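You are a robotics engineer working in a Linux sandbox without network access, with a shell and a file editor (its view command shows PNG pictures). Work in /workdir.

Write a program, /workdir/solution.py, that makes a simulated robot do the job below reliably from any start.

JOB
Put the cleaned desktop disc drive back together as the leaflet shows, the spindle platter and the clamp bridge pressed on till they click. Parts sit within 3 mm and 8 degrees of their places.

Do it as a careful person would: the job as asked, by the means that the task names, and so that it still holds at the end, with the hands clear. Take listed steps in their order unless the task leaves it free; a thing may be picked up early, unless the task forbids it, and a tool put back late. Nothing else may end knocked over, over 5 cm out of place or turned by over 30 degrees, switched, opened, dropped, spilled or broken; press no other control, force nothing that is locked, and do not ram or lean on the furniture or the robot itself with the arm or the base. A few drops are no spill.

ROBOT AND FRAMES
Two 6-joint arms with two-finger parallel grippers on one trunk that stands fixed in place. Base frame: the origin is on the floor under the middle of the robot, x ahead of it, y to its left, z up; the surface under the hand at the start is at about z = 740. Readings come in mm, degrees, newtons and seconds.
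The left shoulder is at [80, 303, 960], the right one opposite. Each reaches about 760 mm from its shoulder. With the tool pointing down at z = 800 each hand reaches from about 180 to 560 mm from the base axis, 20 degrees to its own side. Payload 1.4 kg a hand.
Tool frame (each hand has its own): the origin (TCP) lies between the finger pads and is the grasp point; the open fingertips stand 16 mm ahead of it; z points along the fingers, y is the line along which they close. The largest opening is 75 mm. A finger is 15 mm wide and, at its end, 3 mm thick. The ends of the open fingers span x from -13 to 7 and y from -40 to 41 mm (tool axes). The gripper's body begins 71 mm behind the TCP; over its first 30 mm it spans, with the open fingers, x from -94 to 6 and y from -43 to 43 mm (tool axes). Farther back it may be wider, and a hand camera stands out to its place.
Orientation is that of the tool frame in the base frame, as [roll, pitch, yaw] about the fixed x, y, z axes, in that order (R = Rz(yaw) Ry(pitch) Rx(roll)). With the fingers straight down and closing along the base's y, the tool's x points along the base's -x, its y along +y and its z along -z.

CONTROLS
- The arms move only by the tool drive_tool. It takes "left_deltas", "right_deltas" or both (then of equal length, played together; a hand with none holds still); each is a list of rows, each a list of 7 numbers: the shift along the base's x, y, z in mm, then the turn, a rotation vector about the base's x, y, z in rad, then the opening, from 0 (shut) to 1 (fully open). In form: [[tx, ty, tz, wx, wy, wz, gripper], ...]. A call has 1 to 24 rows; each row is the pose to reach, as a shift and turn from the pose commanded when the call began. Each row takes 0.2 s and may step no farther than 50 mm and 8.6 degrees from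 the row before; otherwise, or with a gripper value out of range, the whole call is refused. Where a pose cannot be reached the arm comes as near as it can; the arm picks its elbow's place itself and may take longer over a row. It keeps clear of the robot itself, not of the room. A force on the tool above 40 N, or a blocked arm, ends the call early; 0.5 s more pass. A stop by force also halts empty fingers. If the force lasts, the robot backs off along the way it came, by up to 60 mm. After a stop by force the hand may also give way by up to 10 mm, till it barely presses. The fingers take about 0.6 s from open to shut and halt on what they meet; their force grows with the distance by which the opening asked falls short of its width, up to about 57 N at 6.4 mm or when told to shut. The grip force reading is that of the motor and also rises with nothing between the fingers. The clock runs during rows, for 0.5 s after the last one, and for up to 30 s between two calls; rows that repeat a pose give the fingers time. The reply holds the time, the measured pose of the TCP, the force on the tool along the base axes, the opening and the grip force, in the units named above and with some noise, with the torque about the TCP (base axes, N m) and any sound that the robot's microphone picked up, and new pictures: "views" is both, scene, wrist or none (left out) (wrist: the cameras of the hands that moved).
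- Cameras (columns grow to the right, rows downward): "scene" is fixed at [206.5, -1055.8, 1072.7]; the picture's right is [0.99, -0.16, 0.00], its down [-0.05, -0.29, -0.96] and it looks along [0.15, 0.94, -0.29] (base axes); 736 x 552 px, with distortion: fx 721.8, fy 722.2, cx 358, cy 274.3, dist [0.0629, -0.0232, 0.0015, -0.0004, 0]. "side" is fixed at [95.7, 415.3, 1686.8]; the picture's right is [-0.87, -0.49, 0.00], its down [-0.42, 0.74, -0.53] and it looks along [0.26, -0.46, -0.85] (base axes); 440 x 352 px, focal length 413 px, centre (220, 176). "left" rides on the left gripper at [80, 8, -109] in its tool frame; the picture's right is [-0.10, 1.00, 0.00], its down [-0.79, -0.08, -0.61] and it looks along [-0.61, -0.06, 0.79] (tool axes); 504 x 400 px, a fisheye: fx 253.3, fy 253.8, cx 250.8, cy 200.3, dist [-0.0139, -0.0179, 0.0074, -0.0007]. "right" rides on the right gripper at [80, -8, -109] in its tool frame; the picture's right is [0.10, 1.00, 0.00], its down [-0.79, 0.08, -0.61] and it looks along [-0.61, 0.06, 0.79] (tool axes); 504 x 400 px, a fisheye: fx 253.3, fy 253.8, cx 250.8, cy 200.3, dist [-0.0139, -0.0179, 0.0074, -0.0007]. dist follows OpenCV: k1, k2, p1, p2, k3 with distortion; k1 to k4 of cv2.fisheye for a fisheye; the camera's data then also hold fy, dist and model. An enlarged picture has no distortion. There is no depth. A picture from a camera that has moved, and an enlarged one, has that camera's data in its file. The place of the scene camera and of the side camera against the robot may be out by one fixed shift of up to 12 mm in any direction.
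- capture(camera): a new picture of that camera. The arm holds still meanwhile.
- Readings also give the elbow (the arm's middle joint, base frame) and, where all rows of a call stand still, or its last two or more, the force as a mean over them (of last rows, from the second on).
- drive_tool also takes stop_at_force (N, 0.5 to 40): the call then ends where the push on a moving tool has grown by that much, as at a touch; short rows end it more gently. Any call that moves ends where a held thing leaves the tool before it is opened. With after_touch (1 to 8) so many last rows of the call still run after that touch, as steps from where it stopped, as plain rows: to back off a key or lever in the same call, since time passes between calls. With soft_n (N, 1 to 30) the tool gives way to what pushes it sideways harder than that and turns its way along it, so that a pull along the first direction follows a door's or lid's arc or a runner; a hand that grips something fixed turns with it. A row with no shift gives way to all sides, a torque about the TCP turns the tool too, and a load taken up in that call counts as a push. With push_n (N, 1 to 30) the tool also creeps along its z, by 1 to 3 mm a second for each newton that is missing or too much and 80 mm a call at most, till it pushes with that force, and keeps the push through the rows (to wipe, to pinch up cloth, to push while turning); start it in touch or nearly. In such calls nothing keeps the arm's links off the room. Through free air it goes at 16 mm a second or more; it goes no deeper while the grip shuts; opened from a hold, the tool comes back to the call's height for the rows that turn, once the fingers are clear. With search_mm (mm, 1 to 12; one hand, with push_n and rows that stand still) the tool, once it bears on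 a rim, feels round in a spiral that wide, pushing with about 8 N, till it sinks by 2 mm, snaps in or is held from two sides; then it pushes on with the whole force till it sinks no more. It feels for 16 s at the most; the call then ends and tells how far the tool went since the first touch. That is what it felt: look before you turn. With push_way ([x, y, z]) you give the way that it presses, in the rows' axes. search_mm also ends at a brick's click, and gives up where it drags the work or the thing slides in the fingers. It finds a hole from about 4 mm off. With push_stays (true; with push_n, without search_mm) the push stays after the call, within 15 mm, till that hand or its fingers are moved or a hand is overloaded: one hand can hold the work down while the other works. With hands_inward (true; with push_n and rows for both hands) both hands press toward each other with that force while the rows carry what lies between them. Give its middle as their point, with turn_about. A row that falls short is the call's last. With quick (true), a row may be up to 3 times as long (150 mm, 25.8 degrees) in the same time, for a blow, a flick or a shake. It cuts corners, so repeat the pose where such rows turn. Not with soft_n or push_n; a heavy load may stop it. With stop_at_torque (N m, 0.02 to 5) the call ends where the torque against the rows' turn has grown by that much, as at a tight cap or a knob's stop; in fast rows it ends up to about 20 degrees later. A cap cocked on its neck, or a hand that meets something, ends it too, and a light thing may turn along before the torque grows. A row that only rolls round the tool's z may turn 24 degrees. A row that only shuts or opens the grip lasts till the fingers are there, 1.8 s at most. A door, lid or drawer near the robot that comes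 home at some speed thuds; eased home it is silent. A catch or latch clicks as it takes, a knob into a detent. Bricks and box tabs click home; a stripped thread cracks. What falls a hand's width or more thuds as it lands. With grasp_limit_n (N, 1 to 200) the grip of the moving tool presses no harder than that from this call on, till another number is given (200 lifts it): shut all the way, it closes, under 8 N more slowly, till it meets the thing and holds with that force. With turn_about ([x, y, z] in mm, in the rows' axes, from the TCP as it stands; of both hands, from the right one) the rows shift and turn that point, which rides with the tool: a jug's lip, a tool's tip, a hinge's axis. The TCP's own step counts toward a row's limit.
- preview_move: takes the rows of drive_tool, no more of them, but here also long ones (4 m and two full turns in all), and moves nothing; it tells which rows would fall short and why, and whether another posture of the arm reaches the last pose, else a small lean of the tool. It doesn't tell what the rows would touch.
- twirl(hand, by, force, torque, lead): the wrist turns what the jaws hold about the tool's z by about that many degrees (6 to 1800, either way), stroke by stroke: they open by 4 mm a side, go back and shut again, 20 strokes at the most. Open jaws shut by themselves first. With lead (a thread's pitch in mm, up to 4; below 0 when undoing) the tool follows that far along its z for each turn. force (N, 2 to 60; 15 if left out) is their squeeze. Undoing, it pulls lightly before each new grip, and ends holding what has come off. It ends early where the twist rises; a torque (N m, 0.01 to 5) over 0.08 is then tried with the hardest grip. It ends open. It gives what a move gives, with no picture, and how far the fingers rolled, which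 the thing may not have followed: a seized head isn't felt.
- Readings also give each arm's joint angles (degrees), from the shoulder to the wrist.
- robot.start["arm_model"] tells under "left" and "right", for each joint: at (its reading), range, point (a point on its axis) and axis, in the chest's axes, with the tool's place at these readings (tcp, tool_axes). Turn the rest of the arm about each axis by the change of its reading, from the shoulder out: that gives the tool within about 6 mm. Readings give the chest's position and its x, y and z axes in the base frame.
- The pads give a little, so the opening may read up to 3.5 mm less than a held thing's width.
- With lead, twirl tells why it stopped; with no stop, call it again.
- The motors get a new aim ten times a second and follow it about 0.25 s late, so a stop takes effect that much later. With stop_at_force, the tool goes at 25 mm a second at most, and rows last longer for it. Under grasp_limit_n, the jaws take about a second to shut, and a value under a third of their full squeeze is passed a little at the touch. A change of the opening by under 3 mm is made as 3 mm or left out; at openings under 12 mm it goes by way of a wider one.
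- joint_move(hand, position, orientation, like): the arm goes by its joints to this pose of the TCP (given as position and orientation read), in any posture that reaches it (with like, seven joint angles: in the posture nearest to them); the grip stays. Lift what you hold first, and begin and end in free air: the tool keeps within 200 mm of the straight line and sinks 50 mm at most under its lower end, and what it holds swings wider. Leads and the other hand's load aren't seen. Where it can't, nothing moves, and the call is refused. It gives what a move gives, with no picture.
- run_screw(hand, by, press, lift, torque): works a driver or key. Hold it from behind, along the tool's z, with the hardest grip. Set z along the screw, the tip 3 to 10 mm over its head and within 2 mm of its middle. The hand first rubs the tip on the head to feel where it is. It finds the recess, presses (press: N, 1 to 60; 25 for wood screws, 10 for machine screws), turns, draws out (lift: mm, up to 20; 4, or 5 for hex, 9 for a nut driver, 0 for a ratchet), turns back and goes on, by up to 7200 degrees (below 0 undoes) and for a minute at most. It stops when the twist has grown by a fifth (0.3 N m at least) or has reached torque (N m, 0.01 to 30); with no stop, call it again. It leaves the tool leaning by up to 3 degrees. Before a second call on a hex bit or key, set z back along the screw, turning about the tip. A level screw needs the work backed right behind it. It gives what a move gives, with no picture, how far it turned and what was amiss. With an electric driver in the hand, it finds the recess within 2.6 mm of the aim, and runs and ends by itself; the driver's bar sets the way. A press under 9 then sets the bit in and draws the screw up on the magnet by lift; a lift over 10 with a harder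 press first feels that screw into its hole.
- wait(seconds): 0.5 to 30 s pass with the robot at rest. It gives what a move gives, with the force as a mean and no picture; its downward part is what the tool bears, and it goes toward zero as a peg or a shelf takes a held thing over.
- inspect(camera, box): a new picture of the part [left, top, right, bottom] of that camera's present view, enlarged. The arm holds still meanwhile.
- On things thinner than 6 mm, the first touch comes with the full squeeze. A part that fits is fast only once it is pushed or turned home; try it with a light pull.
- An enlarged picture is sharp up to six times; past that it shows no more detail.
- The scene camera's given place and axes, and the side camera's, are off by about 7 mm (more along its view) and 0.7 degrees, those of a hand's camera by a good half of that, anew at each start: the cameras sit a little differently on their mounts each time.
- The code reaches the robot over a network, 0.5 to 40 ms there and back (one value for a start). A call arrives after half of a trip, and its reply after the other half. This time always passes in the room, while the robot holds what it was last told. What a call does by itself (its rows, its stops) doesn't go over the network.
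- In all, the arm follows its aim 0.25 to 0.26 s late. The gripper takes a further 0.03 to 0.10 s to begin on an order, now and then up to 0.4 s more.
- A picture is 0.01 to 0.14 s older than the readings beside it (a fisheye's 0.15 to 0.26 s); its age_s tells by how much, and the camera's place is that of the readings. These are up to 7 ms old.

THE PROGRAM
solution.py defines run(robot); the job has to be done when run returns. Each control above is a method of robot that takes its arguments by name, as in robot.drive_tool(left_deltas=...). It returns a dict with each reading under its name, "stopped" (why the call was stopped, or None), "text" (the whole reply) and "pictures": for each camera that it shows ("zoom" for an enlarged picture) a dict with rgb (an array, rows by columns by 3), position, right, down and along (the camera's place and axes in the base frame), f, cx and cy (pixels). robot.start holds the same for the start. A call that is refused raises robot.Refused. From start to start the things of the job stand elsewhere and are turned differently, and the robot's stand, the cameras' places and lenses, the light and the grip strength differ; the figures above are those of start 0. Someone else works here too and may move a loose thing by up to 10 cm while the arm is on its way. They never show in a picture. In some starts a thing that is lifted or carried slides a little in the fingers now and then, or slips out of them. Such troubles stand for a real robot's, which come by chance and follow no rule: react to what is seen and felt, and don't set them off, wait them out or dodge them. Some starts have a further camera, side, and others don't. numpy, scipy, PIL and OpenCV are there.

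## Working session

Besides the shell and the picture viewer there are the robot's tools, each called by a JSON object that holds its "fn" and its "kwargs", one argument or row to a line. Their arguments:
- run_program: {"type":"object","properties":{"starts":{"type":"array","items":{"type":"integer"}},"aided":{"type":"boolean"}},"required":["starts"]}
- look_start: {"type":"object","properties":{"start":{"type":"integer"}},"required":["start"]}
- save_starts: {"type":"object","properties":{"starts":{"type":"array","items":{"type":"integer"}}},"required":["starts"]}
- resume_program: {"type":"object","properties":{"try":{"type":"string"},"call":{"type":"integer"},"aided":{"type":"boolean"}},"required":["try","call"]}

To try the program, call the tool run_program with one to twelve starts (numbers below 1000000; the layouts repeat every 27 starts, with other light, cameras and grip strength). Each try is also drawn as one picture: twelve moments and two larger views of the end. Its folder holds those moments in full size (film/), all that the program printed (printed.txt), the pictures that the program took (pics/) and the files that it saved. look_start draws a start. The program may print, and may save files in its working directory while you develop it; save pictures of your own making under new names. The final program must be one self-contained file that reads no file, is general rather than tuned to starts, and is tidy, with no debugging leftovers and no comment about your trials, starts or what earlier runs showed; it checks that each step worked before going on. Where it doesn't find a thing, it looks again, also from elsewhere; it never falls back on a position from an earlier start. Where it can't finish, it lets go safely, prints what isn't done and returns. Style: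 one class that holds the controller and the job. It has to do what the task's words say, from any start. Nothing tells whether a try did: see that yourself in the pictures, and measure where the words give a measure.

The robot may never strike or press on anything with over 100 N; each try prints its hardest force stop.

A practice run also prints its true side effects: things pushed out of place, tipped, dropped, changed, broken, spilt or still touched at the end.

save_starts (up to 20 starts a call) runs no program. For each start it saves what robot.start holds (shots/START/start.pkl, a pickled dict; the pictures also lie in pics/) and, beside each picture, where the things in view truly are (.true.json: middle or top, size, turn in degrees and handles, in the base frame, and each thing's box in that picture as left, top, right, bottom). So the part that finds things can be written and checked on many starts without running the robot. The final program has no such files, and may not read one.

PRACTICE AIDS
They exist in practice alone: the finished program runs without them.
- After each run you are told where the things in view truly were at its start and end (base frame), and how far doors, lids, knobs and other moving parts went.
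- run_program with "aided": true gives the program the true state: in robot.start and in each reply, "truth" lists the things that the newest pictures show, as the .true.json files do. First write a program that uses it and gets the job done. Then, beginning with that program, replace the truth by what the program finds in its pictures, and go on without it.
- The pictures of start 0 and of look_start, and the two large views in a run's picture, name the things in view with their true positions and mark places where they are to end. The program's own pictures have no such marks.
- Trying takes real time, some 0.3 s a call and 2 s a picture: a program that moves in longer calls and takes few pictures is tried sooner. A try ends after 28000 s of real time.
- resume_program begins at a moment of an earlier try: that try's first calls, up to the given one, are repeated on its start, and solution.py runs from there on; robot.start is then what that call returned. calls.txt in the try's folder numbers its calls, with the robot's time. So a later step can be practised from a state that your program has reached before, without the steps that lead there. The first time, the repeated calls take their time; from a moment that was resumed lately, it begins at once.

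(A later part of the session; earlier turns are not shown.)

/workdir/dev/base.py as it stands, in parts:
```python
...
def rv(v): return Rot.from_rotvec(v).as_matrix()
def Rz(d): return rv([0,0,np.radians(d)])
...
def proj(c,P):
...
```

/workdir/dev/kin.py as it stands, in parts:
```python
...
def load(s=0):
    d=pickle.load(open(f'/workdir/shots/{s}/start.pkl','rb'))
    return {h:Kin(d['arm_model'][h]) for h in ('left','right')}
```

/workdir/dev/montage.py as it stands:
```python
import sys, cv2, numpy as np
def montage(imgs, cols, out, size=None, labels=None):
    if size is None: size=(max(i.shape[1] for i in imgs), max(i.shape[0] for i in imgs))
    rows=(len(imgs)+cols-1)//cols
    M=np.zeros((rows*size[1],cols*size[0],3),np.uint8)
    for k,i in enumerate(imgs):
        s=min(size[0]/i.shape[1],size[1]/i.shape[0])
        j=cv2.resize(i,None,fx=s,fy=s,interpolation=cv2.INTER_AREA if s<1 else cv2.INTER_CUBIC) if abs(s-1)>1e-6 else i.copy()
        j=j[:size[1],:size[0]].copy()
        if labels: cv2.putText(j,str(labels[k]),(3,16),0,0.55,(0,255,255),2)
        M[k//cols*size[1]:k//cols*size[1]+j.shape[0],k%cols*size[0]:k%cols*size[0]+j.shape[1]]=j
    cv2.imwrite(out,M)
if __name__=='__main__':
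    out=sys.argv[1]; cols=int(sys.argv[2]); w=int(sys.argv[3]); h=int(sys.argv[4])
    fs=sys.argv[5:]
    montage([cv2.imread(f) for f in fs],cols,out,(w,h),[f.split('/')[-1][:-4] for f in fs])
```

View /workdir/view/a.png

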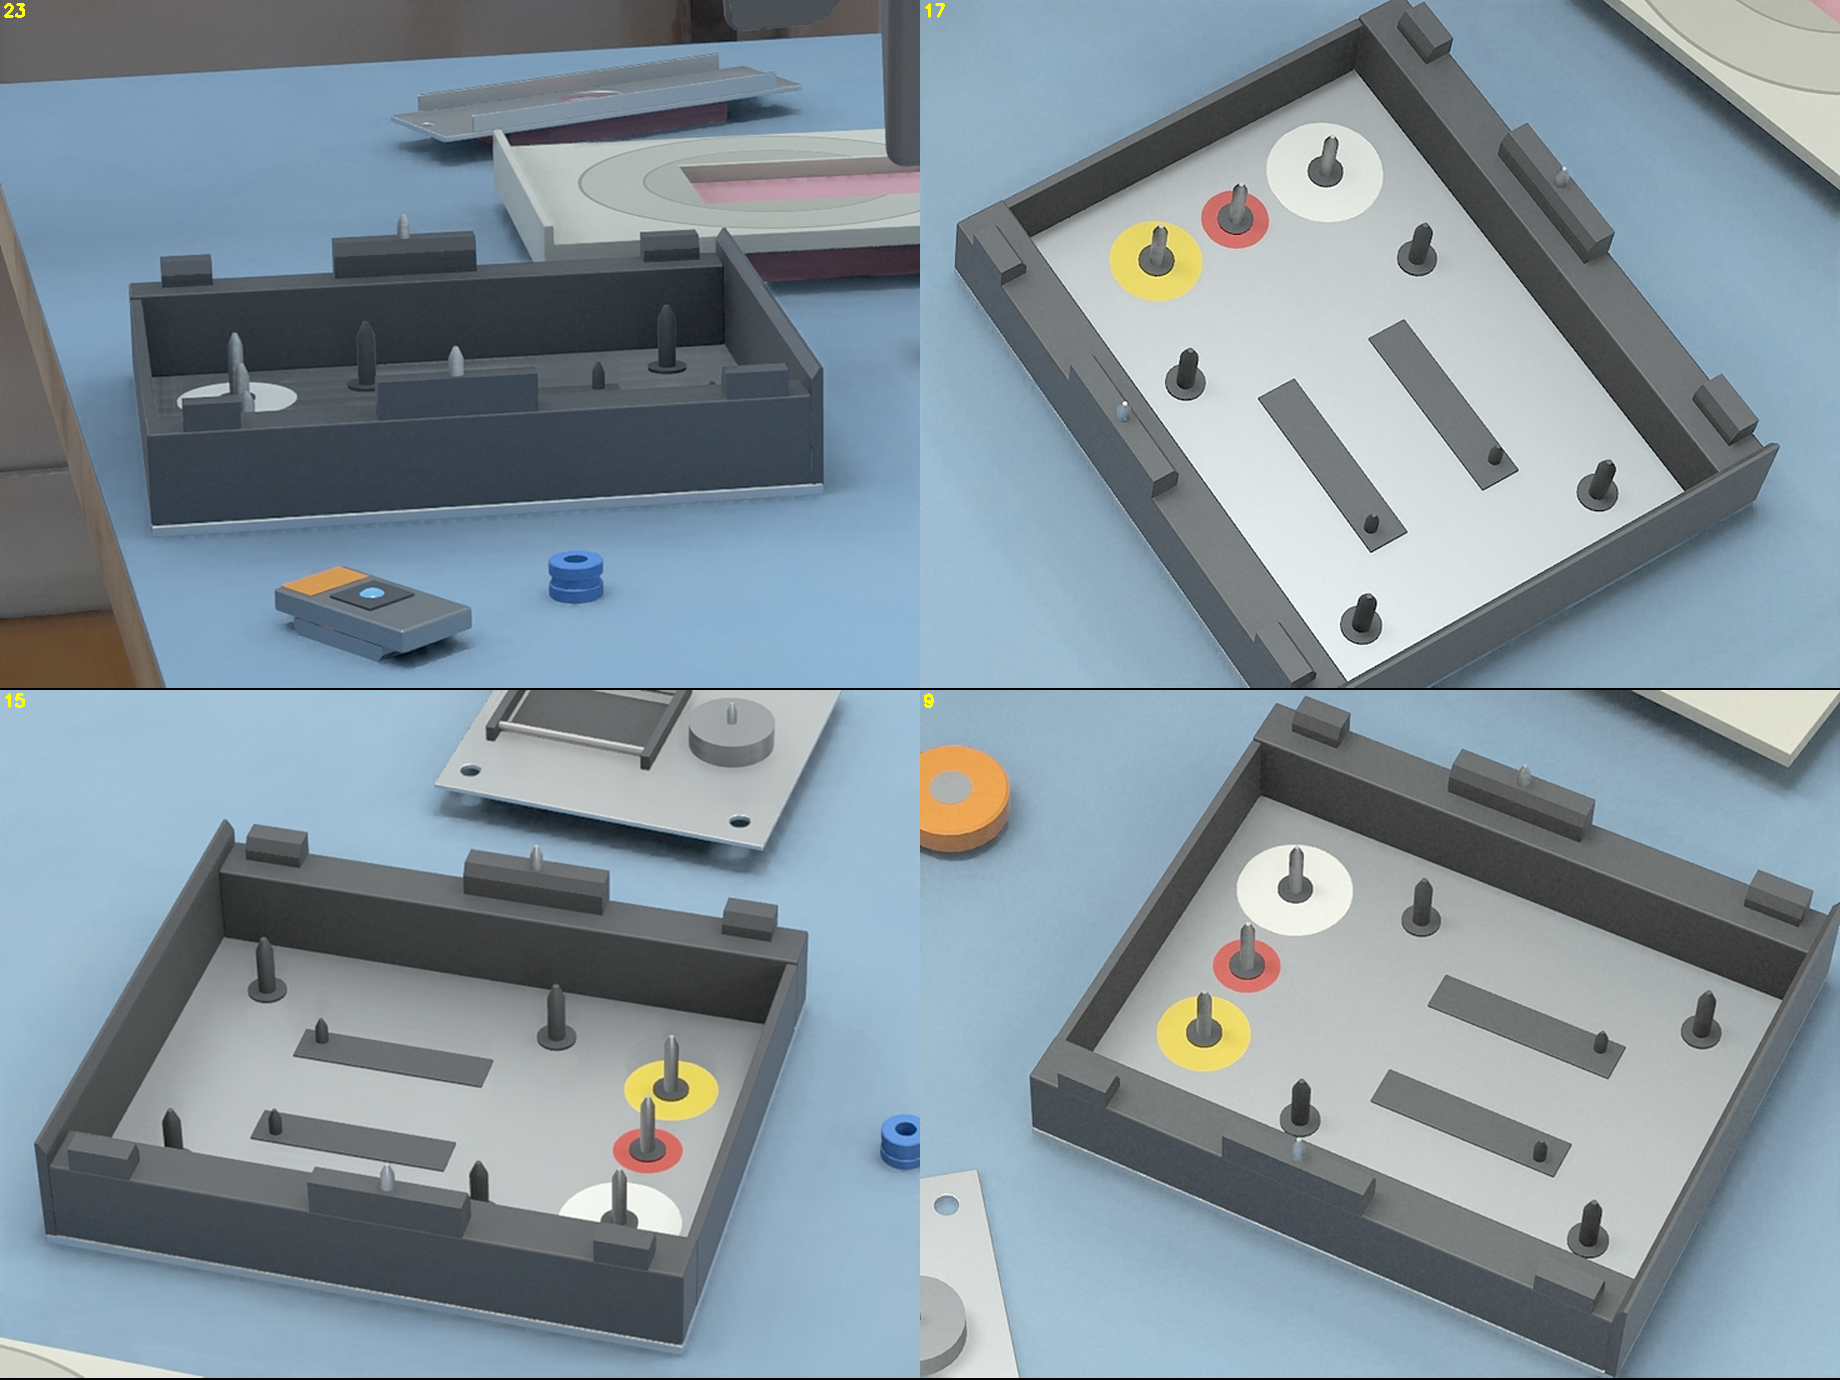

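View /workdir/view/b.png

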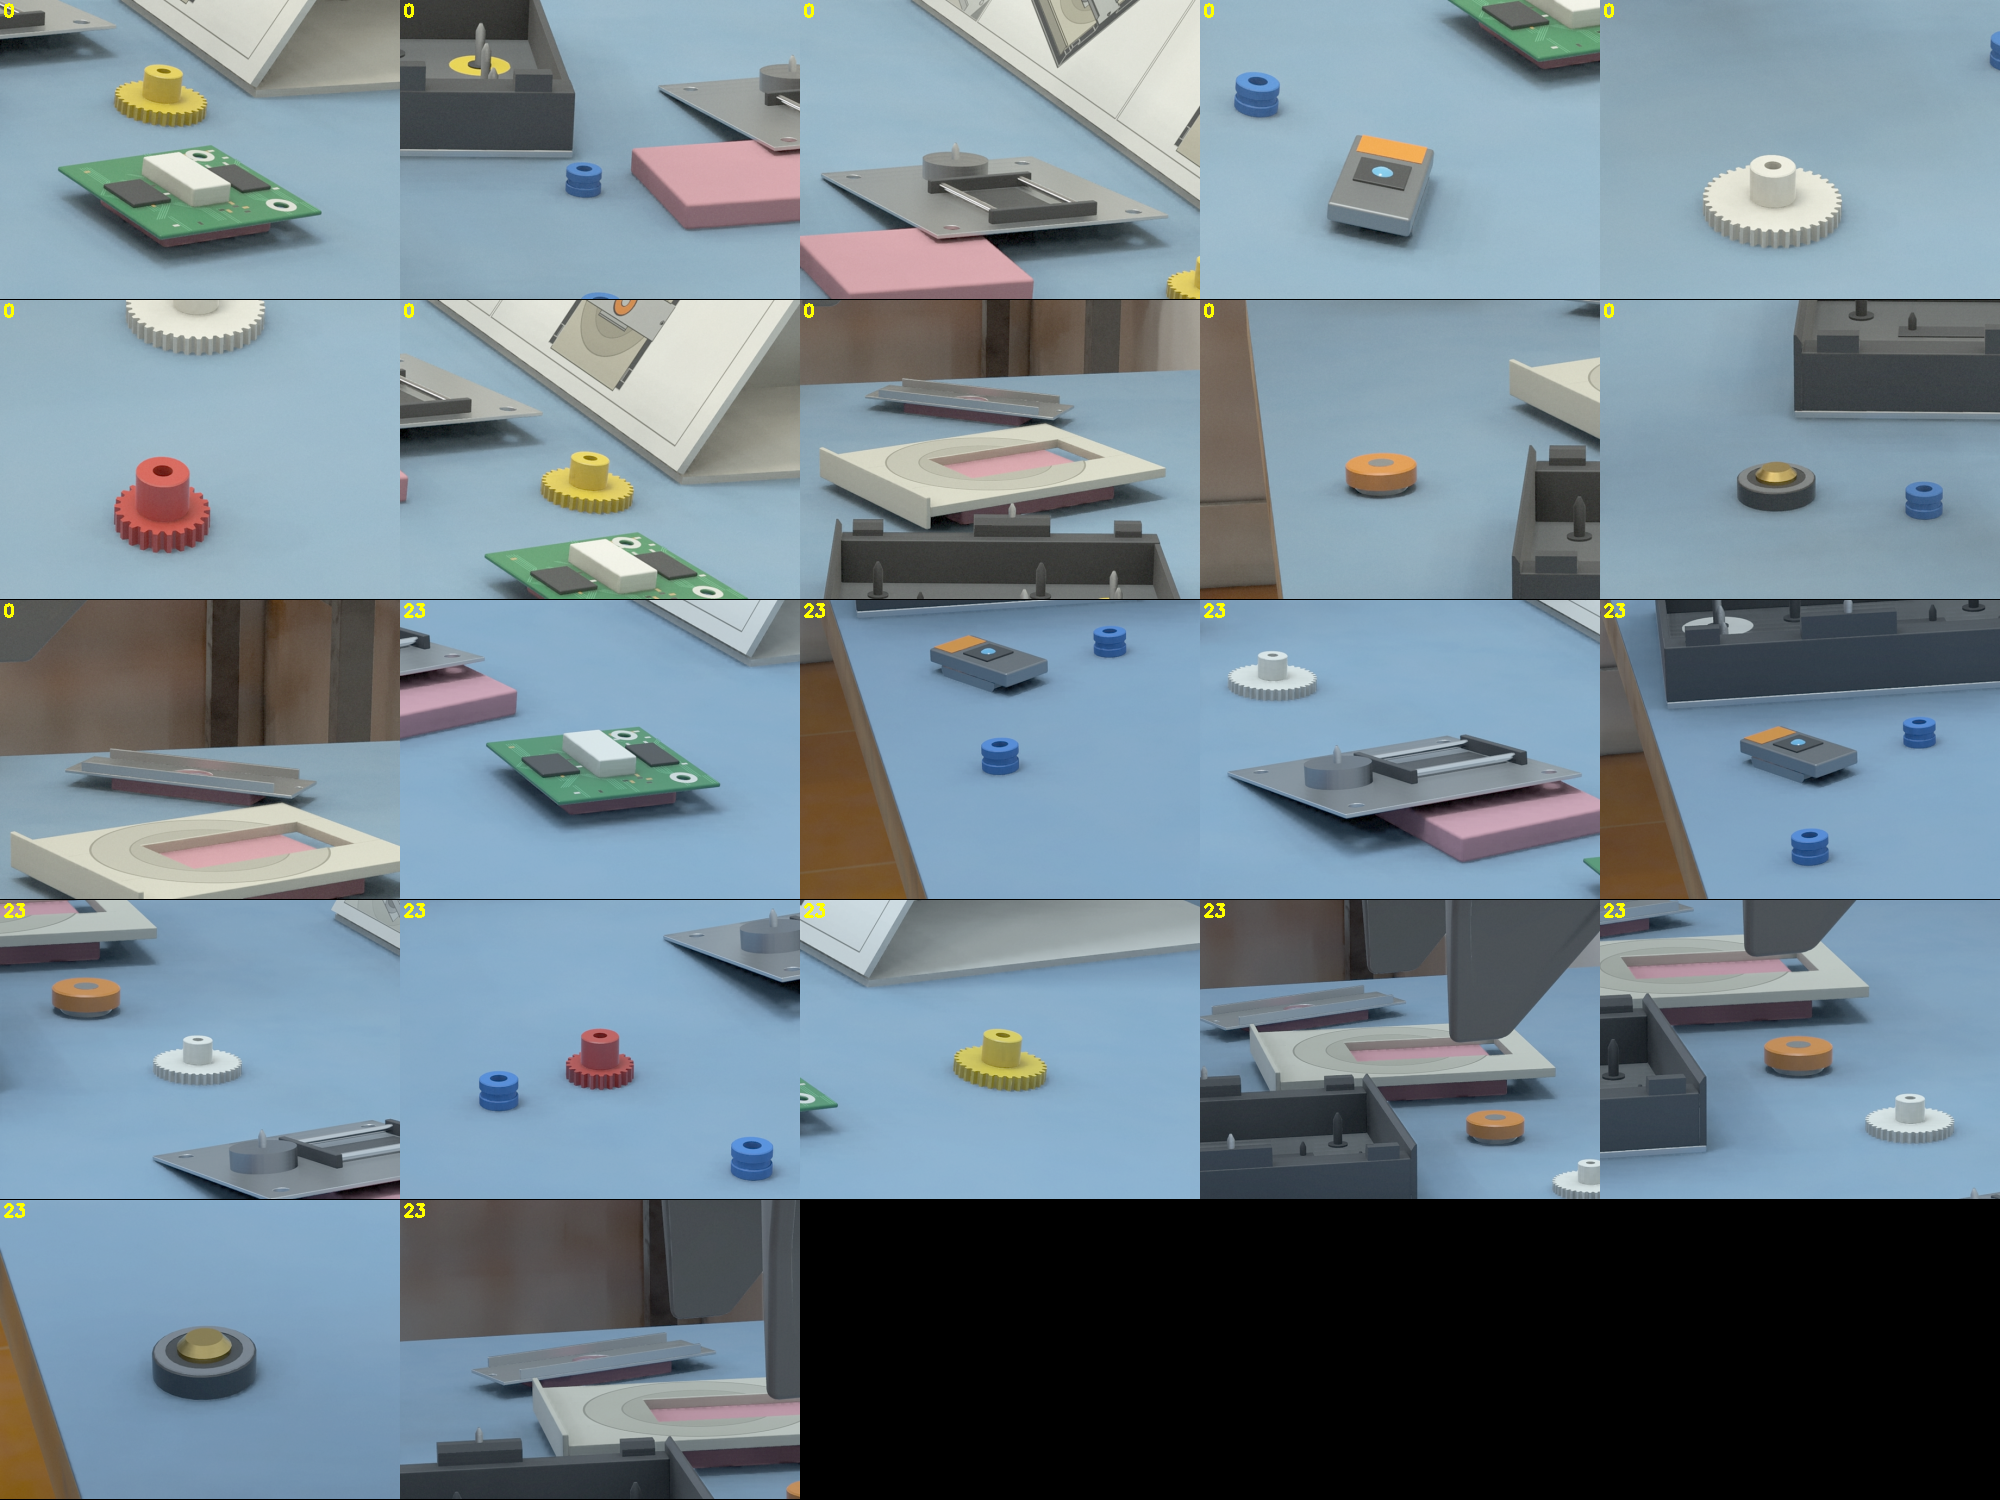

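```bash
cd /workdir; cat > dev/tri.py <<'E'
import pickle,sys,numpy as np
sys.path.insert(0,'dev')
from base import *
from scipy.optimize import least_squares
off={23:(0,0),17:(920,0),15:(0,690),9:(920,690)}
V={s:[v for v in pickle.load(open(f'runs/007_start{s}/views.pkl','rb')) if 'chassis' in v['name']][0] for s in off}
P={'wb':{17:(1325,172),9:(1295,888),15:(619,1221)},'wt':{17:(1332,136),9:(1297,847),15:(619,1170),23:(235,333)},
'rb':{17:(1235,219),9:(1247,964),15:(647,1149)},'rt':{17:(1240,184),9:(1248,923),15:(648,1097)},
'yb':{17:(1156,260),9:(1204,1032),15:(671,1089)},'yt':{17:(1160,226),9:(1204,992),15:(671,1036)},
'flb':{17:(1417,257),9:(1421,920),23:(366,384)},'flt':{17:(1425,223),9:(1425,879),15:(478,1161),23:(365,322)},
'frb':{17:(1185,382),9:(1300,1119),15:(556,1036)},'frt':{17:(1190,348),9:(1302,1079),15:(556,985)},
'rlb':{17:(1597,492),9:(1701,1031),23:(667,366)},'rlt':{17:(1608,460),9:(1709,991),15:(170,1109),23:(666,305)},
'rrb':{17:(1361,625),9:(1588,1240),15:(267,989)},'rrt':{17:(1368,594),9:(1594,1201),15:(264,938)},
'bpl':{17:(1497,446),9:(1602,1032),15:(274,1109),23:(598,362)},'bpr':{17:(1372,514),9:(1541,1141),15:(321,1018)},
'brl':{17:(1564,168),9:(1526,765),15:(387,1166),23:(403,214)},'brr':{17:(1124,401),9:(1299,1138),15:(536,846),23:(456,346)},
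's1':{17:(1404,320),9:(1446,975),15:(444,1170)},'s2':{17:(1369,339),9:(1428,1005),15:(456,1142)},'s3':{17:(1518,469),9:(1624,1047),15:(251,1138)},'s4':{17:(1484,489),9:(1608,1077),15:(265,1110)},
'floorFL':{17:(1355,72),9:(1261,796)},'floorRL':{9:(1782,999),23:(723,345)},
'botFR':{23:(152,533),9:(1034,1138)},'botRL':{15:(46,1241)},'botFL':{15:(683,1354)},'botRR':{23:(822,492)},
'rwL':{17:(1779,446),23:(724,229),15:(35,1144)},'rwR':{23:(823,368),15:(226,820),9:(1620,1313)},
'blkF':{17:(1527,124),9:(1461,749),23:(332,237)},'blkR':{17:(1614,231),9:(1595,799),23:(474,232)},
'wallFRtop':{23:(146,435),17:(958,222),15:(807,932),9:(1030,1076)},'wallFLtop':{9:(1277,703),15:(683,1276),23:(130,285)},
'gFLa':{17:(1424,2),9:(1307,697),23:(161,258)},'gFLb':{17:(1452,37),9:(1350,714),23:(211,255)},
'gRLa':{17:(1722,375),9:(1760,871),23:(641,234)},'gRLb':{17:(1757,418),9:(1812,890),23:(698,231)},
'fwtopin':{17:(1008,208),15:(783,965),9:(1068,1039)},
}
known={'botFR':(73,-85,0),'botRL':(-73,85,0),'botFL':(-73,-85,0),'botRR':(73,85,0)}
names=list(P); S=list(off)
def res(x):
    r=[]
    for i,n in enumerate(names):
        X=x[24+3*i:27+3*i]
        if n in known: r+=list(5*(X-known[n]))
        for s,u in P[n].items():
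            k=S.index(s);t=V[s]['truth']
            W=rv(x[6*k:6*k+3])@Rz(t['yaw'])@X+[t['centre'][0],t['centre'][1],740]+x[6*k+3:6*k+6]
            r+=list(proj(V[s]['pic'],W)[0]-((np.array(u)-off[s])/1.25-.1))
    return np.r_[r,x[:24]*np.tile([30,30,30,.05,.05,.05],4)]
r=least_squares(res,np.zeros(24+3*len(names)),loss='soft_l1')
print(np.sqrt(np.mean(r.fun**2)))
for i,n in enumerate(names): print(n,np.round(r.x[24+3*i:27+3*i],1),end='; ')
E
python3 dev/tri.py
```

```text
Still running in the background as job /tmp/bash_jobs.1000/624e7137edec (pid 1582).
```

```bash
cd /workdir; kill -- -$(cat /tmp/bash_jobs.1000/624e7137edec/pid); python3 - <<'E'
s=open('dev/tri.py').read()
i=s.index('def res(x)')
s=s[:i]+'''
obs={s:([i for i,n in enumerate(names) if s in P[n]],np.array([(np.array(P[n][s])-off[s])/1.25-.1 for n in names if s in P[n]])) for s in S}
ki=[names.index(n) for n in known]; kv=np.array(list(known.values()))
def res(x):
    X=x[24:].reshape(-1,3); r=[5*(X[ki]-kv).ravel()]
    for k,s in enumerate(S):
        t=V[s]['truth']; i,u=obs[s]
        W=X[i]@(rv(x[6*k:6*k+3])@Rz(t['yaw'])).T+[t['centre'][0],t['centre'][1],740]+x[6*k+3:6*k+6]
        r.append((proj(V[s]['pic'],W)-u).ravel())
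    return np.r_[np.concatenate(r),x[:24]*np.tile([30,30,30,.05,.05,.05],4)]
x0=np.zeros(24+3*len(names)); x0[24:].reshape(-1,3)[ki]=kv
r=least_squares(res,x0,method='lm',max_nfev=4000)
print(np.sqrt(np.mean(r.fun**2)))
for i,n in enumerate(names): print(n,np.round(r.x[24+3*i:27+3*i],1),end='; ')
'''
open('dev/tri.py','w').write(s)
E
export OMP_NUM_THREADS=1 OPENBLAS_NUM_THREADS=1; time timeout 100 python3 dev/tri.py
```

```text
0.6273965811945256
wb [-32.6 -58.3   3.7]; wt [-32.8 -58.3  21.8]; rb [ -2.7 -58.4   3.5]; rt [ -2.7 -58.5  21.7]; yb [ 23.3 -58.5   3.2]; yt [ 23.6 -58.4  21.6]; flb [-38.8 -22.4   3.6]; flt [-38.6 -22.2  21.7]; frb [ 37.5 -22.2   3.2]; frt [ 37.4 -22.4  21.4]; rlb [-38.2  62.1   3.9]; rlt [-38.4  62.   21.6]; rrb [37.7 62.2  3. ]; rrt [37.8 62.  21.2]; bpl [-20.3  40.   11.3]; bpr [19.8 39.9 11.1]; brl [-70.3  -8.   43.9]; brr [68.9 -8.2 43.3]; s1 [-24.4  -7.9   3.4]; s2 [-12.7  -7.9   3.4]; s3 [-24.3  45.6   3.2]; s4 [-12.9  45.8   3.5]; floorFL [-59.5 -82.5   2.2]; floorRL [-56.8  79.3   4.7]; botFR [ 73.1 -84.9   0. ]; botRL [-73.   85.1   0. ]; botFL [-73.  -85.1  -0. ]; botRR [73.  84.8 -0. ]; rwL [-73.3  84.9  33.8]; rwR [73.3 84.2 32.9]; blkF [-73.1 -27.8  37.4]; blkR [-73.5  12.1  37. ]; wallFRtop [ 71.8 -85.3  25.7]; wallFLtop [-73.3 -84.9  26.8]; gFLa [-73.8 -75.9  33.9]; gFLb [-73.4 -62.2  34.1]; gRLa [-73.4  60.7  33.6]; gRLb [-72.9  76.2  34.2]; fwtopin [ 56.9 -82.1  25.4]; 
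real	0m0.860s
user	0m0.624s
sys	0m0.105s
```

```bash
cd /workdir; mkdir -p src
cat > src/a_geom.py <<'E'
from types import SimpleNamespace as Record

import cv2
import numpy as np
from scipy import ndimage
from scipy.spatial.transform import Rotation


# ---------------------------------------------------------------- rigid poses

def rotation(vector):
    return cv2.Rodrigues(np.asarray(vector, float))[0]


def rotation_vector(matrix):
    if np.trace(matrix) > 2.999:
        skew = matrix - matrix.T
        return np.array([skew[2, 1], skew[0, 2], skew[1, 0]]) / 2
    return Rotation.from_matrix(matrix).as_rotvec()


def pose(position=(0, 0, 0), axes=None, yaw=0.0):
    """4x4 pose from a position and either its axes or a yaw in degrees."""
    matrix = np.eye(4)
    matrix[:3, :3] = rotation([0, 0, np.radians(yaw)]) if axes is None else axes
    matrix[:3, 3] = position
    return matrix


def inverse(matrix):
    return pose(-matrix[:3, :3].T @ matrix[:3, 3], matrix[:3, :3].T)


def apply(matrix, points):
    return np.asarray(points, float) @ matrix[:3, :3].T + matrix[:3, 3]


def nudged(matrix, step):
    """The pose shifted and turned by a 6-vector given in its own axes."""
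    return matrix @ pose(step[:3], rotation(step[3:]))


def step_between(first, second):
    relative = inverse(first) @ second
    return np.r_[relative[:3, 3], rotation_vector(relative[:3, :3])]


def shifted(matrix, shift):
    return pose(matrix[:3, 3] + shift, matrix[:3, :3])


def yaw_of(matrix):
    return np.degrees(np.arctan2(matrix[1, 0], matrix[0, 0]))


def tilt_of(matrix):
    return np.degrees(np.arccos(np.clip(matrix[2, 2], -1, 1)))


def unit(vectors):
    return vectors / (np.linalg.norm(vectors, axis=-1, keepdims=True) + 1e-12)


def spread(shift, turn):
    """Pose covariance from standard deviations in mm and degrees."""
    return np.diag(np.r_[np.ones(3) * shift, np.ones(3) * np.radians(turn)] ** 2)


# ---------------------------------------------------------------- solid models

BLOCK_EDGES = np.array([(0, 1), (1, 2), (2, 3), (3, 0), (4, 5), (5, 6), (6, 7), (7, 4),
                        (0, 4), (1, 5), (2, 6), (3, 7)])
BLOCK_FACES = np.array([(0, 3, 2), (4, 5, 6), (0, 1, 5), (1, 2, 6), (2, 3, 7), (3, 0, 4)])


def block(x, y, z, colour, top_x=None, top_y=None, yaw=0.0, edges=True):
    """A box, tapered where its top face has a span of its own."""
    def face(xs, ys, height):
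        (x0, x1), (y0, y1) = sorted(xs), sorted(ys)
        return [(x0, y0, height), (x1, y0, height), (x1, y1, height), (x0, y1, height)]
    corners = face(x, y, z[0]) + face(top_x or x, top_y or y, z[1])
    return Record(corners=apply(pose(yaw=yaw), corners), colour=colour, edges=edges)


def cone(centre, z, radius, colour, top=None, edges=True):
    """An upright cylinder, or a cone where its top has a radius of its own."""
    shape = (*centre, *z, radius, radius if top is None else top)
    return Record(shape=shape, colour=colour, edges=edges)


def disc(centre, z, radius, colour):
    """A painted circle or the mouth of a hole."""
    return cone(centre, (z - 0.02, z + 0.02), radius, colour)


def model(*solids):
    blocks = [s for s in solids if hasattr(s, 'corners')]
    cones = [s for s in solids if hasattr(s, 'shape')]
    corners = np.array([s.corners for s in blocks]).reshape(-1, 8, 3)
    a, b, c = (corners[:, BLOCK_FACES[:, i]] for i in range(3))
    normals = unit(np.cross(b - a, c - b))
    shapes = np.array([s.shape for s in cones], float).reshape(-1, 6)
    points = [corners.reshape(-1, 3)]
    for x, y, z0, z1, r0, r1 in shapes:
        points.append([(x + r * np.cos(t), y + r * np.sin(t), z)
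                       for z, r in ((z0, r0), (z1, r1)) for t in np.arange(12) * np.pi / 6])
    points = np.vstack(points)
    low, high = points.min(0), points.max(0)
    return Record(
        normals=normals, offsets=(normals * a).sum(-1), shapes=shapes, points=points,
        colours=np.array([s.colour for s in blocks + cones], float),
        segments=corners[[s.edges for s in blocks]][:, BLOCK_EDGES].reshape(-1, 2, 3),
        outlined=shapes[[s.edges for s in cones]], low=low, high=high, centre=(low + high) / 2,
        radius=np.linalg.norm(points - (low + high) / 2, axis=1).max())


def cast_on_model(body, origin, rays):
    """Distance, solid and surface normal where unit rays first meet a model."""
    index = np.arange(len(rays))
    distances, normals = [], []
    with np.errstate(divide='ignore', invalid='ignore'):
        if len(body.normals):
            slope = (body.normals.reshape(-1, 3) @ rays.T).reshape(-1, 6, len(rays))
            reach = (body.offsets - body.normals @ origin)[:, :, None] / slope
            entry = np.where(slope < 0, reach, -np.inf)
            enter, leave = entry.max(1), np.where(slope >= 0, reach, np.inf).min(1)
            distances.append(np.where((enter < leave) & (enter > 0), enter, np.inf))
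        if len(body.shapes):
            x, y, z0, z1, r0, r1 = body.shapes.T[:, :, None]
            taper = (r1 - r0) / (z1 - z0)
            ox, oy, radius = origin[0] - x, origin[1] - y, r0 + taper * (origin[2] - z0)
            a = rays[:, 0] ** 2 + rays[:, 1] ** 2 - (taper * rays[:, 2]) ** 2
            b = ox * rays[:, 0] + oy * rays[:, 1] - radius * taper * rays[:, 2]
            c = ox ** 2 + oy ** 2 - radius ** 2
            ta, tb = (z0 - origin[2]) / rays[:, 2], (z1 - origin[2]) / rays[:, 2]
            near, far = np.minimum(ta, tb), np.maximum(ta, tb)
            on_cap = (a * near + 2 * b) * near + c <= 0
            side = (-b - np.sqrt(b * b - a * c)) / a
            hit = np.where(on_cap, near, np.where((side > near) & (side < far), side, np.inf))
            distances.append(np.where(hit > 0, hit, np.inf))
    distances = np.vstack(distances)
    solid = distances.argmin(0)
    distance = distances[solid, index]
    normals = np.zeros((len(rays), 3))
    on_block = (solid < len(body.normals)) & np.isfinite(distance)
    if on_block.any():
        k = solid[on_block]
        normals[on_block] = body.normals[k, entry[k, :, index[on_block]].argmax(1)]
    on_cone = (solid >= len(body.normals)) & np.isfinite(distance)
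    if on_cone.any():
        k = solid[on_cone] - len(body.normals)
        outward = unit((origin + rays[on_cone] * distance[on_cone, None])[:, :2] - body.shapes[k, :2])
        normals[on_cone] = np.where(on_cap[k, index[on_cone], None],
                                    -np.sign(rays[on_cone, 2:]) * [0, 0, 1],
                                    unit(np.c_[outward, -taper[k, 0]]))
    return distance, solid, normals


def cast(scene, rays):
    """Distance, log colour and owner seen along rays; scene = [(model, pose in the camera)]."""
    distance = np.full(len(rays), np.inf)
    colour = np.tile(np.array(TABLE_BLUE, float), (len(rays), 1))
    owner = np.full(len(rays), -1)
    for number, (body, place) in enumerate(scene):
        centre = apply(place, body.centre)
        near = np.flatnonzero(centre @ centre - (rays @ centre) ** 2 < (body.radius + 1) ** 2)
        if len(near):
            found, solid, normals = cast_on_model(body, inverse(place)[:3, 3], rays[near] @ place[:3, :3])
            front = found < distance[near]
            shade = 0.6 + 0.4 * np.abs(normals[front, 2:])
            distance[near[front]] = found[front]
            colour[near[front]] = body.colours[solid[front]] * shade
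            owner[near[front]] = number
    return distance, np.log(colour + DARK_LEVEL), owner


def outline(body, eye, spacing):
    """Points and tangents on every edge and silhouette line of a model seen from eye."""
    segments, points, tangents = [body.segments], [], []
    for x, y, z0, z1, r0, r1 in body.outlined:
        for z, r in ((z1, r1), (z0, r0))[:1 + (z1 - z0 > 0.1)]:
            count = int(max(2 * np.pi * r / spacing, 4 * r ** 0.5))
            angle = (np.arange(count) + 0.5) * 2 * np.pi / max(count, 1)
            points.append(np.c_[x + r * np.cos(angle), y + r * np.sin(angle), np.full(count, z)])
            tangents.append(np.c_[-np.sin(angle), np.cos(angle), np.zeros(count)])
        ratio = (r0 + (r1 - r0) / (z1 - z0) * (eye[2] - z0)) / (np.hypot(eye[0] - x, eye[1] - y) + 1e-9)
        if z1 - z0 > 0.5 and abs(ratio) < 1:
            for angle in np.arctan2(eye[1] - y, eye[0] - x) + np.arccos(ratio) * np.array([-1, 1]):
                segments.append([[(x + r * np.cos(angle), y + r * np.sin(angle), z)
                                  for z, r in ((z0, r0), (z1, r1))]])
    segments = np.vstack(segments)
    run = segments[:, 1] - segments[:, 0]
    counts = np.floor(np.linalg.norm(run, axis=1) / spacing + 0.63).astype(int)
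    which = np.repeat(np.arange(len(run)), counts)
    along = (np.arange(len(which)) - np.repeat(np.cumsum(counts) - counts, counts) + 0.5) / counts[which]
    points.append(segments[which, 0] + run[which] * along[:, None])
    tangents.append(unit(run[which]))
    return np.vstack(points), np.vstack(tangents)
E
cat > src/c_fit.py <<'E'


# ---------------------------------------------------------------- fitting models to pictures

COLOUR_METRIC = 2.5 * np.eye(3) - 2.0 / 3


def view_of(picture):
    """An enlarged picture, which has no distortion, made ready for fitting."""
    image = picture['rgb'].astype(np.float32)
    return Record(image=image, smooth=cv2.GaussianBlur(image, (0, 0), 0.7), f=picture['f'],
                  centre=np.array([picture['cx'], picture['cy']]) - PIXEL_CENTRE,
                  size=np.array(image.shape[1::-1]), slopes={})


def project(view, points):
    return view.f * points[..., :2] / np.maximum(points[..., 2:], 1) + view.centre


def rays_through(view, pixels):
    return unit(np.c_[(pixels - view.centre) / view.f, np.ones(len(pixels))])


def pixel_normals(view, place, points, tangents):
    pixels = project(view, apply(place, points))
    along = unit(project(view, apply(place, points + 0.1 * tangents)) - pixels)
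    return pixels, np.c_[-along[:, 1], along[:, 0]]


def expected_edges(view, body, place, others, blur=1.0, gap=7.0, margin=0):
    """The edges of a model that should show, with the colour step across each."""
    scale = np.linalg.norm(apply(place, body.centre)) / view.f
    points, tangents = outline(body, inverse(place)[:3, 3], gap * scale)
    pixels, normals = pixel_normals(view, place, points, tangents)
    seen = apply(place, points)
    index = np.flatnonzero(np.all((pixels > 3 - margin) & (pixels < view.size - 4 + margin), 1) & (seen[:, 2] > 20))
    pixels, normals, depth = pixels[index], normals[index], np.linalg.norm(seen[index], axis=1)
    sides = np.vstack([pixels + blur * normals, pixels - blur * normals])
    distance, colour, owner = cast([(body, place)] + others, rays_through(view, sides))
    distance, owner = distance.reshape(2, -1) - depth, owner.reshape(2, -1)
    step = colour[:len(index)] - colour[len(index):]
    slack = 0.25 + 3.5 * blur * depth / view.f
    shown = (((np.abs(distance) < slack) & (owner == 0)).any(0) & (distance.max(0) > -0.5 * slack)
             & (distance.min(0) > -2 * slack))
    contrast = np.linalg.norm(step @ COLOUR_METRIC, axis=1)
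    keep = np.flatnonzero(shown & (contrast > 0.03))
    return Record(index=index[keep], points=points[index[keep]], tangents=tangents[index[keep]],
                  pixels=pixels[keep], normals=normals[keep], step=step[keep],
                  weight=np.clip(contrast[keep] / 0.5, 0.2, 1), spacing=gap * scale)


def slopes_at(view, level):
    """Slopes of the log colour in a picture shrunk level times, padded with zeros."""
    if level not in view.slopes:
        small = cv2.resize(view.image, None, fx=1 / level, fy=1 / level, interpolation=cv2.INTER_AREA)
        small = np.log(cv2.GaussianBlur(small, (0, 0), 0.9) + DARK_LEVEL) @ COLOUR_METRIC.astype(np.float32)
        dy, dx = np.gradient(small, axis=(0, 1))
        view.slopes[level] = np.pad(np.concatenate([dx, dy], 2), ((1, 1), (1, 1), (0, 0)))
    return view.slopes[level]


def best_shift(view, edges, reach, level):
    """Score and pixel shift at which the expected edges agree best with the picture."""
    slopes = slopes_at(view, level)
    wanted = unit(edges.step @ COLOUR_METRIC)
    wanted = np.c_[wanted * edges.normals[:, :1], wanted * edges.normals[:, 1:]].astype(np.float32)
    steps = np.arange(-int(reach / level) - 1, int(reach / level) + 2)
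    cells = np.rint((edges.pixels + 0.5) / level + 0.5).astype(int)
    columns = np.clip(cells[:, 0, None] + steps, 0, slopes.shape[1] - 1)
    rows = np.clip(cells[:, 1, None] + steps, 0, slopes.shape[0] - 1)
    patches = slopes.reshape(-1, 6)[rows[:, :, None] * slopes.shape[1] + columns[:, None, :]]
    agree = (patches.reshape(len(cells), -1, 6) @ wanted[:, :, None])[..., 0]
    score = edges.weight @ np.clip(agree / 0.1, -0.5, 1) / (edges.weight.sum() + 3)
    row, column = divmod(int(score.argmax()), len(steps))
    return score.max(), level * np.array([steps[column], steps[row]], float)


def edge_candidates(view, edges, pixels, normals, reach):
    """Offsets and merits of the edges that the picture shows along each normal."""
    offsets = np.arange(-reach - 2.0, reach + 2.1, 0.5)
    along = np.c_[normals[:, 1], -normals[:, 0]]
    profile = 0
    for aside in (-1.2, 0, 1.2):
        grid = ((pixels + aside * along)[:, None] + offsets[:, None] * normals[:, None]).astype(np.float32)
        profile = profile + cv2.remap(view.smooth, grid, None, cv2.INTER_CUBIC, borderMode=cv2.BORDER_REPLICATE) / 3
    strength = np.linalg.norm(profile[:, 2:] - profile[:, :-2], axis=2)
    before, middle, after = strength[:, 2:-4], strength[:, 3:-3], strength[:, 4:-2]
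    step = (np.log(np.maximum(profile[:, 7:-1], 0) + DARK_LEVEL)
            - np.log(np.maximum(profile[:, 1:-7], 0) + DARK_LEVEL)) @ COLOUR_METRIC
    size = np.linalg.norm(step, axis=2)
    likeness = (unit(step) * unit(edges.step @ COLOUR_METRIC)[:, None]).sum(2)
    trust = edges.weight[:, None] ** 2
    merit = size ** 2 / (size ** 2 + 0.12 ** 2) * (trust * np.clip(0.45 + 0.7 * likeness, 0, 1) + (1 - trust) * 0.8)
    merit *= (middle >= before) & (middle > after) & (middle > 1.5)
    vertex = 0.25 * (before - after) / np.minimum(before - 2 * middle + after, -1e-6)
    return offsets[4:-4] + np.clip(vertex, -0.5, 0.5), merit


def pixel_jacobian(view, place, points, normals):
    """How far a small step of the pose moves each point along its picture normal."""
    seen = apply(place, points)
    pull = np.c_[normals, -(normals * seen[:, :2]).sum(1) / seen[:, 2]] * (view.f / seen[:, 2:])
    pull = pull @ place[:3, :3]
    return np.c_[pull, np.cross(points, pull)]


def refine(view, body, place, prior, covariance, others, reach):
    """Pull a pose onto the picture's edges; gives the pose, its information and the match."""
    stiffness = np.linalg.inv(covariance)
    for reach in [r for r in (reach, reach / 2) if r > 3.5] + [3, 2]:
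        edges = expected_edges(view, body, place, others, blur=max(1.0, reach / 5))
        if len(edges.points) < 8:
            return None
        pixels, normals = edges.pixels, edges.normals
        offsets, merit = edge_candidates(view, edges, pixels, normals, reach)
        rows = np.arange(len(pixels))
        scale = view.f / np.linalg.norm(apply(place, body.centre))
        share = edges.weight * min(1.0, 60 / edges.weight.sum())
        for width in reach * np.array([0.6, 0.45, 0.35, 0.3]):
            moved = ((project(view, apply(place, edges.points)) - pixels) * normals).sum(1)
            miss = offsets - moved[:, None]
            belief = merit * np.exp(-0.5 * (miss / width) ** 2)
            chosen = belief.argmax(1)
            miss, belief = miss[rows, chosen], belief[rows, chosen]
            weight = share * belief / (belief + 0.25) / (0.3 ** 2 + (0.07 * scale) ** 2 + (0.4 * width) ** 2)
            jacobian = pixel_jacobian(view, place, edges.points, normals)
            information = jacobian.T @ (jacobian * weight[:, None])
            pull = jacobian.T @ (weight * miss)
            step = np.linalg.solve(information + stiffness, pull + stiffness @ step_between(place, prior))
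            place = nudged(place, step)
    found = merit[rows, chosen] * np.exp(-0.5 * (miss / (0.9 + 0.08 * scale)) ** 2)
    return Record(place=place, information=information, pull=pull - information @ step, edges=edges,
                  match=edges.weight @ np.minimum(found / 0.6, 1) / edges.weight.sum(),
                  support=edges.weight.sum(), miss=miss, weight=weight, normals=normals)


def fit(view, body, prior, covariance, others=(), yaws=(0,)):
    """Find a model near a prior pose in the camera's frame, trying it at the given extra yaws."""
    others = list(others)
    centre = apply(prior, body.centre)
    if centre[2] < 30:
        return None
    scale = view.f / centre[2]
    moves = np.vstack([pixel_jacobian(view, prior, body.centre[None], np.array([axis])) for axis in np.eye(2)])
    reach = 3 * np.sqrt(np.linalg.eigvalsh(moves @ covariance @ moves.T)[-1])
    level = int(np.clip(min(reach / 12, body.radius * scale / 14), 1, 8))
    reach = min(reach, 26 * level)
    swing = 2 * body.radius * scale * np.sqrt(np.linalg.eigvalsh(covariance[3:, 3:])[-1])
    starts = []
    for yaw in yaws:
        place = prior @ pose(yaw=yaw)
        if reach < 4 and len(yaws) == 1:
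            starts.append((0, place, place))
            continue
        edges = expected_edges(view, body, place, others, blur=1.2 * level,
                               gap=max(5.0, body.radius * scale / 9), margin=reach / 2)
        if len(edges.points) >= 8:
            score, shift = best_shift(view, edges, reach, level)
            gain = covariance @ moves.T @ np.linalg.inv(moves @ covariance @ moves.T + 0.01 * np.eye(2))
            starts.append((score, nudged(prior, gain @ shift) @ pose(yaw=yaw), place))
    starts.sort(key=lambda start: -start[0])
    turn = [np.kron(np.eye(2), (inverse(prior) @ place)[:3, :3]) for _, _, place in starts[:3]]
    fits = [refine(view, body, start, place, axes.T @ covariance @ axes, others,
                   np.clip(max(2.0 * level, min(swing, 10), min(reach, 4)), 3, 14))
            for (score, start, place), axes in zip(starts, turn) if score >= 0.8 * starts[0][0]]
    return max((f for f in fits if f), key=lambda f: f.match, default=None)
E
cat > dev/models0.py <<'E'
DARK_LEVEL=12; PIXEL_CENTRE=0.5
TABLE_BLUE=(85,120,150); BLACK=(38,38,38); STEEL=(150,153,156); HOLE=(30,36,44); WHITE=(200,204,195); RED=(175,50,48); YELLOW=(195,165,40)
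GREEN=(45,105,62); BEIGE=(172,172,152); ORANGE=(195,105,35); GOLD=(175,140,60); GREY=(105,110,114); BLUE=(35,75,150); PIN=(105,107,110)
M={'motor deck':model(block((-48,48),(-51,51),(0,1.3),STEEL)),
'controller board':model(block((-27,27),(-30,30),(0,1.6),GREEN)),
'disc loader':model(block((-62,62),(-83,85),(7,14),BEIGE),block((-64,64),(-85,-83),(0,19),BEIGE)),
'clamp bridge':model(block((-73,73),(-20,20),(0,1.3),STEEL)),
'laser pickup':model(block((-22,22),(-11,11),(4,8.5),GREY)),
}
E
cat > dev/vis.py <<'E'
import pickle,glob,sys,time
sys.path.insert(0,'/workdir/dev')
from montage import montage
def load_views(name=None):
    out=[]
    for f in sorted(glob.glob('/workdir/runs/*/views.pkl')):
        for v in pickle.load(open(f,'rb')):
            if name is None or v['name']==name: v['src']=f.split('/')[-2]; out.append(v)
    return out
def campose(p):
    A=np.c_[p['right'],p['down'],p['along']]; u,s,vt=np.linalg.svd(A); return pose(p['position'],u@vt)
def draw(view,f,z=1,gamma=.75):
    im=(255*(view.image[...,::-1]/255)**gamma).astype(np.uint8); im=cv2.resize(im,None,fx=z,fy=z,interpolation=cv2.INTER_CUBIC)
    for ff in (f if isinstance(f,list) else [f]):
        if ff is None: continue
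        px=project(view,apply(ff.place,ff.edges.points))
        for p,m,w in zip(px,ff.miss,ff.weight):
            cv2.circle(im,tuple(np.rint(((p+.5)*z-.5)*16).astype(int)),14,(0,255,0) if abs(m)<1 and w>0.25*ff.weight.max()*.2 else (0,0,255),-1,cv2.LINE_AA,4)
    return im
def rectify(view,place,z,half,s):
    xs=np.arange(-half[0],half[0],1/s); ys=np.arange(half[1],-half[1],-1/s); X,Y=np.meshgrid(xs,ys)
    u=project(view,apply(place,np.dstack([X,Y,X*0+z]))).astype(np.float32)
    im=cv2.remap((255*(view.image[...,::-1]/255)**.75).astype(np.uint8),u,None,cv2.INTER_CUBIC)
    o=im.copy()
    for x in range(-int(half[0]//10)*10,int(half[0]),10):
        c=int((x+half[0])*s); cv2.line(o,(c,0),(c,len(ys)),(0,255,255),1); cv2.putText(im,str(x),(c+2,12),0,.4,(0,0,255)); cv2.putText(o,str(x),(c+2,12),0,.4,(0,0,255))
    for y in range(-int(half[1]//10)*10,int(half[1]),10):
        c=int((half[1]-y)*s); cv2.line(o,(0,c),(len(xs),c),(0,255,255),1); cv2.putText(im,str(y),(0,c-2),0,.4,(0,0,255)); cv2.putText(o,str(y),(0,c-2),0,.4,(0,0,255))
    return cv2.addWeighted(im,.65,o,.35,0)
def truth_pose(t):
    zc=t['centre'][2]-t['size'][2]/2 if t['tilt'] else t['foot_top_z'][0]
    return pose([t['centre'][0],t['centre'][1],zc],yaw=t['yaw'])
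E
cat > dev/t1.py <<'E'
for f in ('src/a_geom.py','src/c_fit.py','dev/models0.py','dev/vis.py'): exec(open('/workdir/'+f).read())
ims=[]
for name,z,half,s,pick in (('motor deck',1.3,(55,55),6,'006_start26'),('controller board',1.6,(33,33),10,'006_start26'),('disc loader',14,(90,90),3.66,'006_start26'),('clamp bridge',1.3,(78,78),4.2,'006_start26'),('laser pickup',8.5,(25,25),13.2,'006_start26')):
    k=0
    for v in load_views(name):
        if v['src']!=pick: continue
        view=view_of(v['pic']); pr=inverse(campose(v['pic']))@truth_pose(v['truth']); t=time.time()
        f=fit(view,M[name],pr,spread(8,3),yaws=(-4,0,4))
        print(name,round(f.match,2),np.round(step_between(pr,f.place)*[1,1,1,57,57,57],1),round(time.time()-t,2)); k+=1
        if k==2: ims.append(rectify(view,f.place,z,half,s))
montage(ims,3,'/workdir/view/a.png',(660,660))
E
export OMP_NUM_THREADS=1 OPENBLAS_NUM_THREADS=1; timeout 200 python3 dev/t1.py
```

```text
motor deck 0.83 [-3.  -7.5 -4.  -1.3  1.   0. ] 0.05
motor deck 0.91 [ 0.9 -6.6 -3.6 -0.6  0.5  0.3] 0.04
motor deck 0.9 [ 0.5 -1.5 -4.4 -0.5  0.5  0.2] 0.05
controller board 0.99 [-3.6  0.4 -5.   0.5  1.1 -0.1] 0.04
controller board 0.96 [-3.3 -2.9 -3.7  0.1  0.9  0.1] 0.04
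controller board 1.0 [ 2.6 -1.5 -3.8  0.8  0.4 -0.3] 0.04
disc loader 0.81 [ 6.6  4.8  3.5  3.5 -5.8 -0.7] 0.03
disc loader 0.87 [ 7.1  5.1  4.5  1.5 -6.  -1.8] 0.03
disc loader 0.8 [ 8.6  2.9  5.9 -1.3 -2.8 -2.3] 0.02
disc loader 0.84 [ 9.9  5.   5.6  0.9  3.4 -1.5] 0.02
disc loader 0.87 [ 8.8  7.9  3.5  1.6  2.9 -1.5] 0.03
clamp bridge 0.94 [ 5.4 -0.9  5.1 -3.3 -0.6 -2.3] 0.03
clamp bridge 0.98 [ 6.6  1.1  6.   4.2 -0.7 -1.5] 0.03
clamp bridge 0.93 [ 8.8  4.6  3.6  3.1 -2.4 -1.9] 0.03
laser pickup 0.86 [  1.4  -1.2 -13.4  -4.5   6.7   0.8] 0.06
laser pickup 0.85 [ 4.7  6.4 -3.9  4.7  0.1 -0.1] 0.04
laser pickup 0.99 [ 0.6  4.8 -5.6  0.3 -0.6  0.4] 0.04
```

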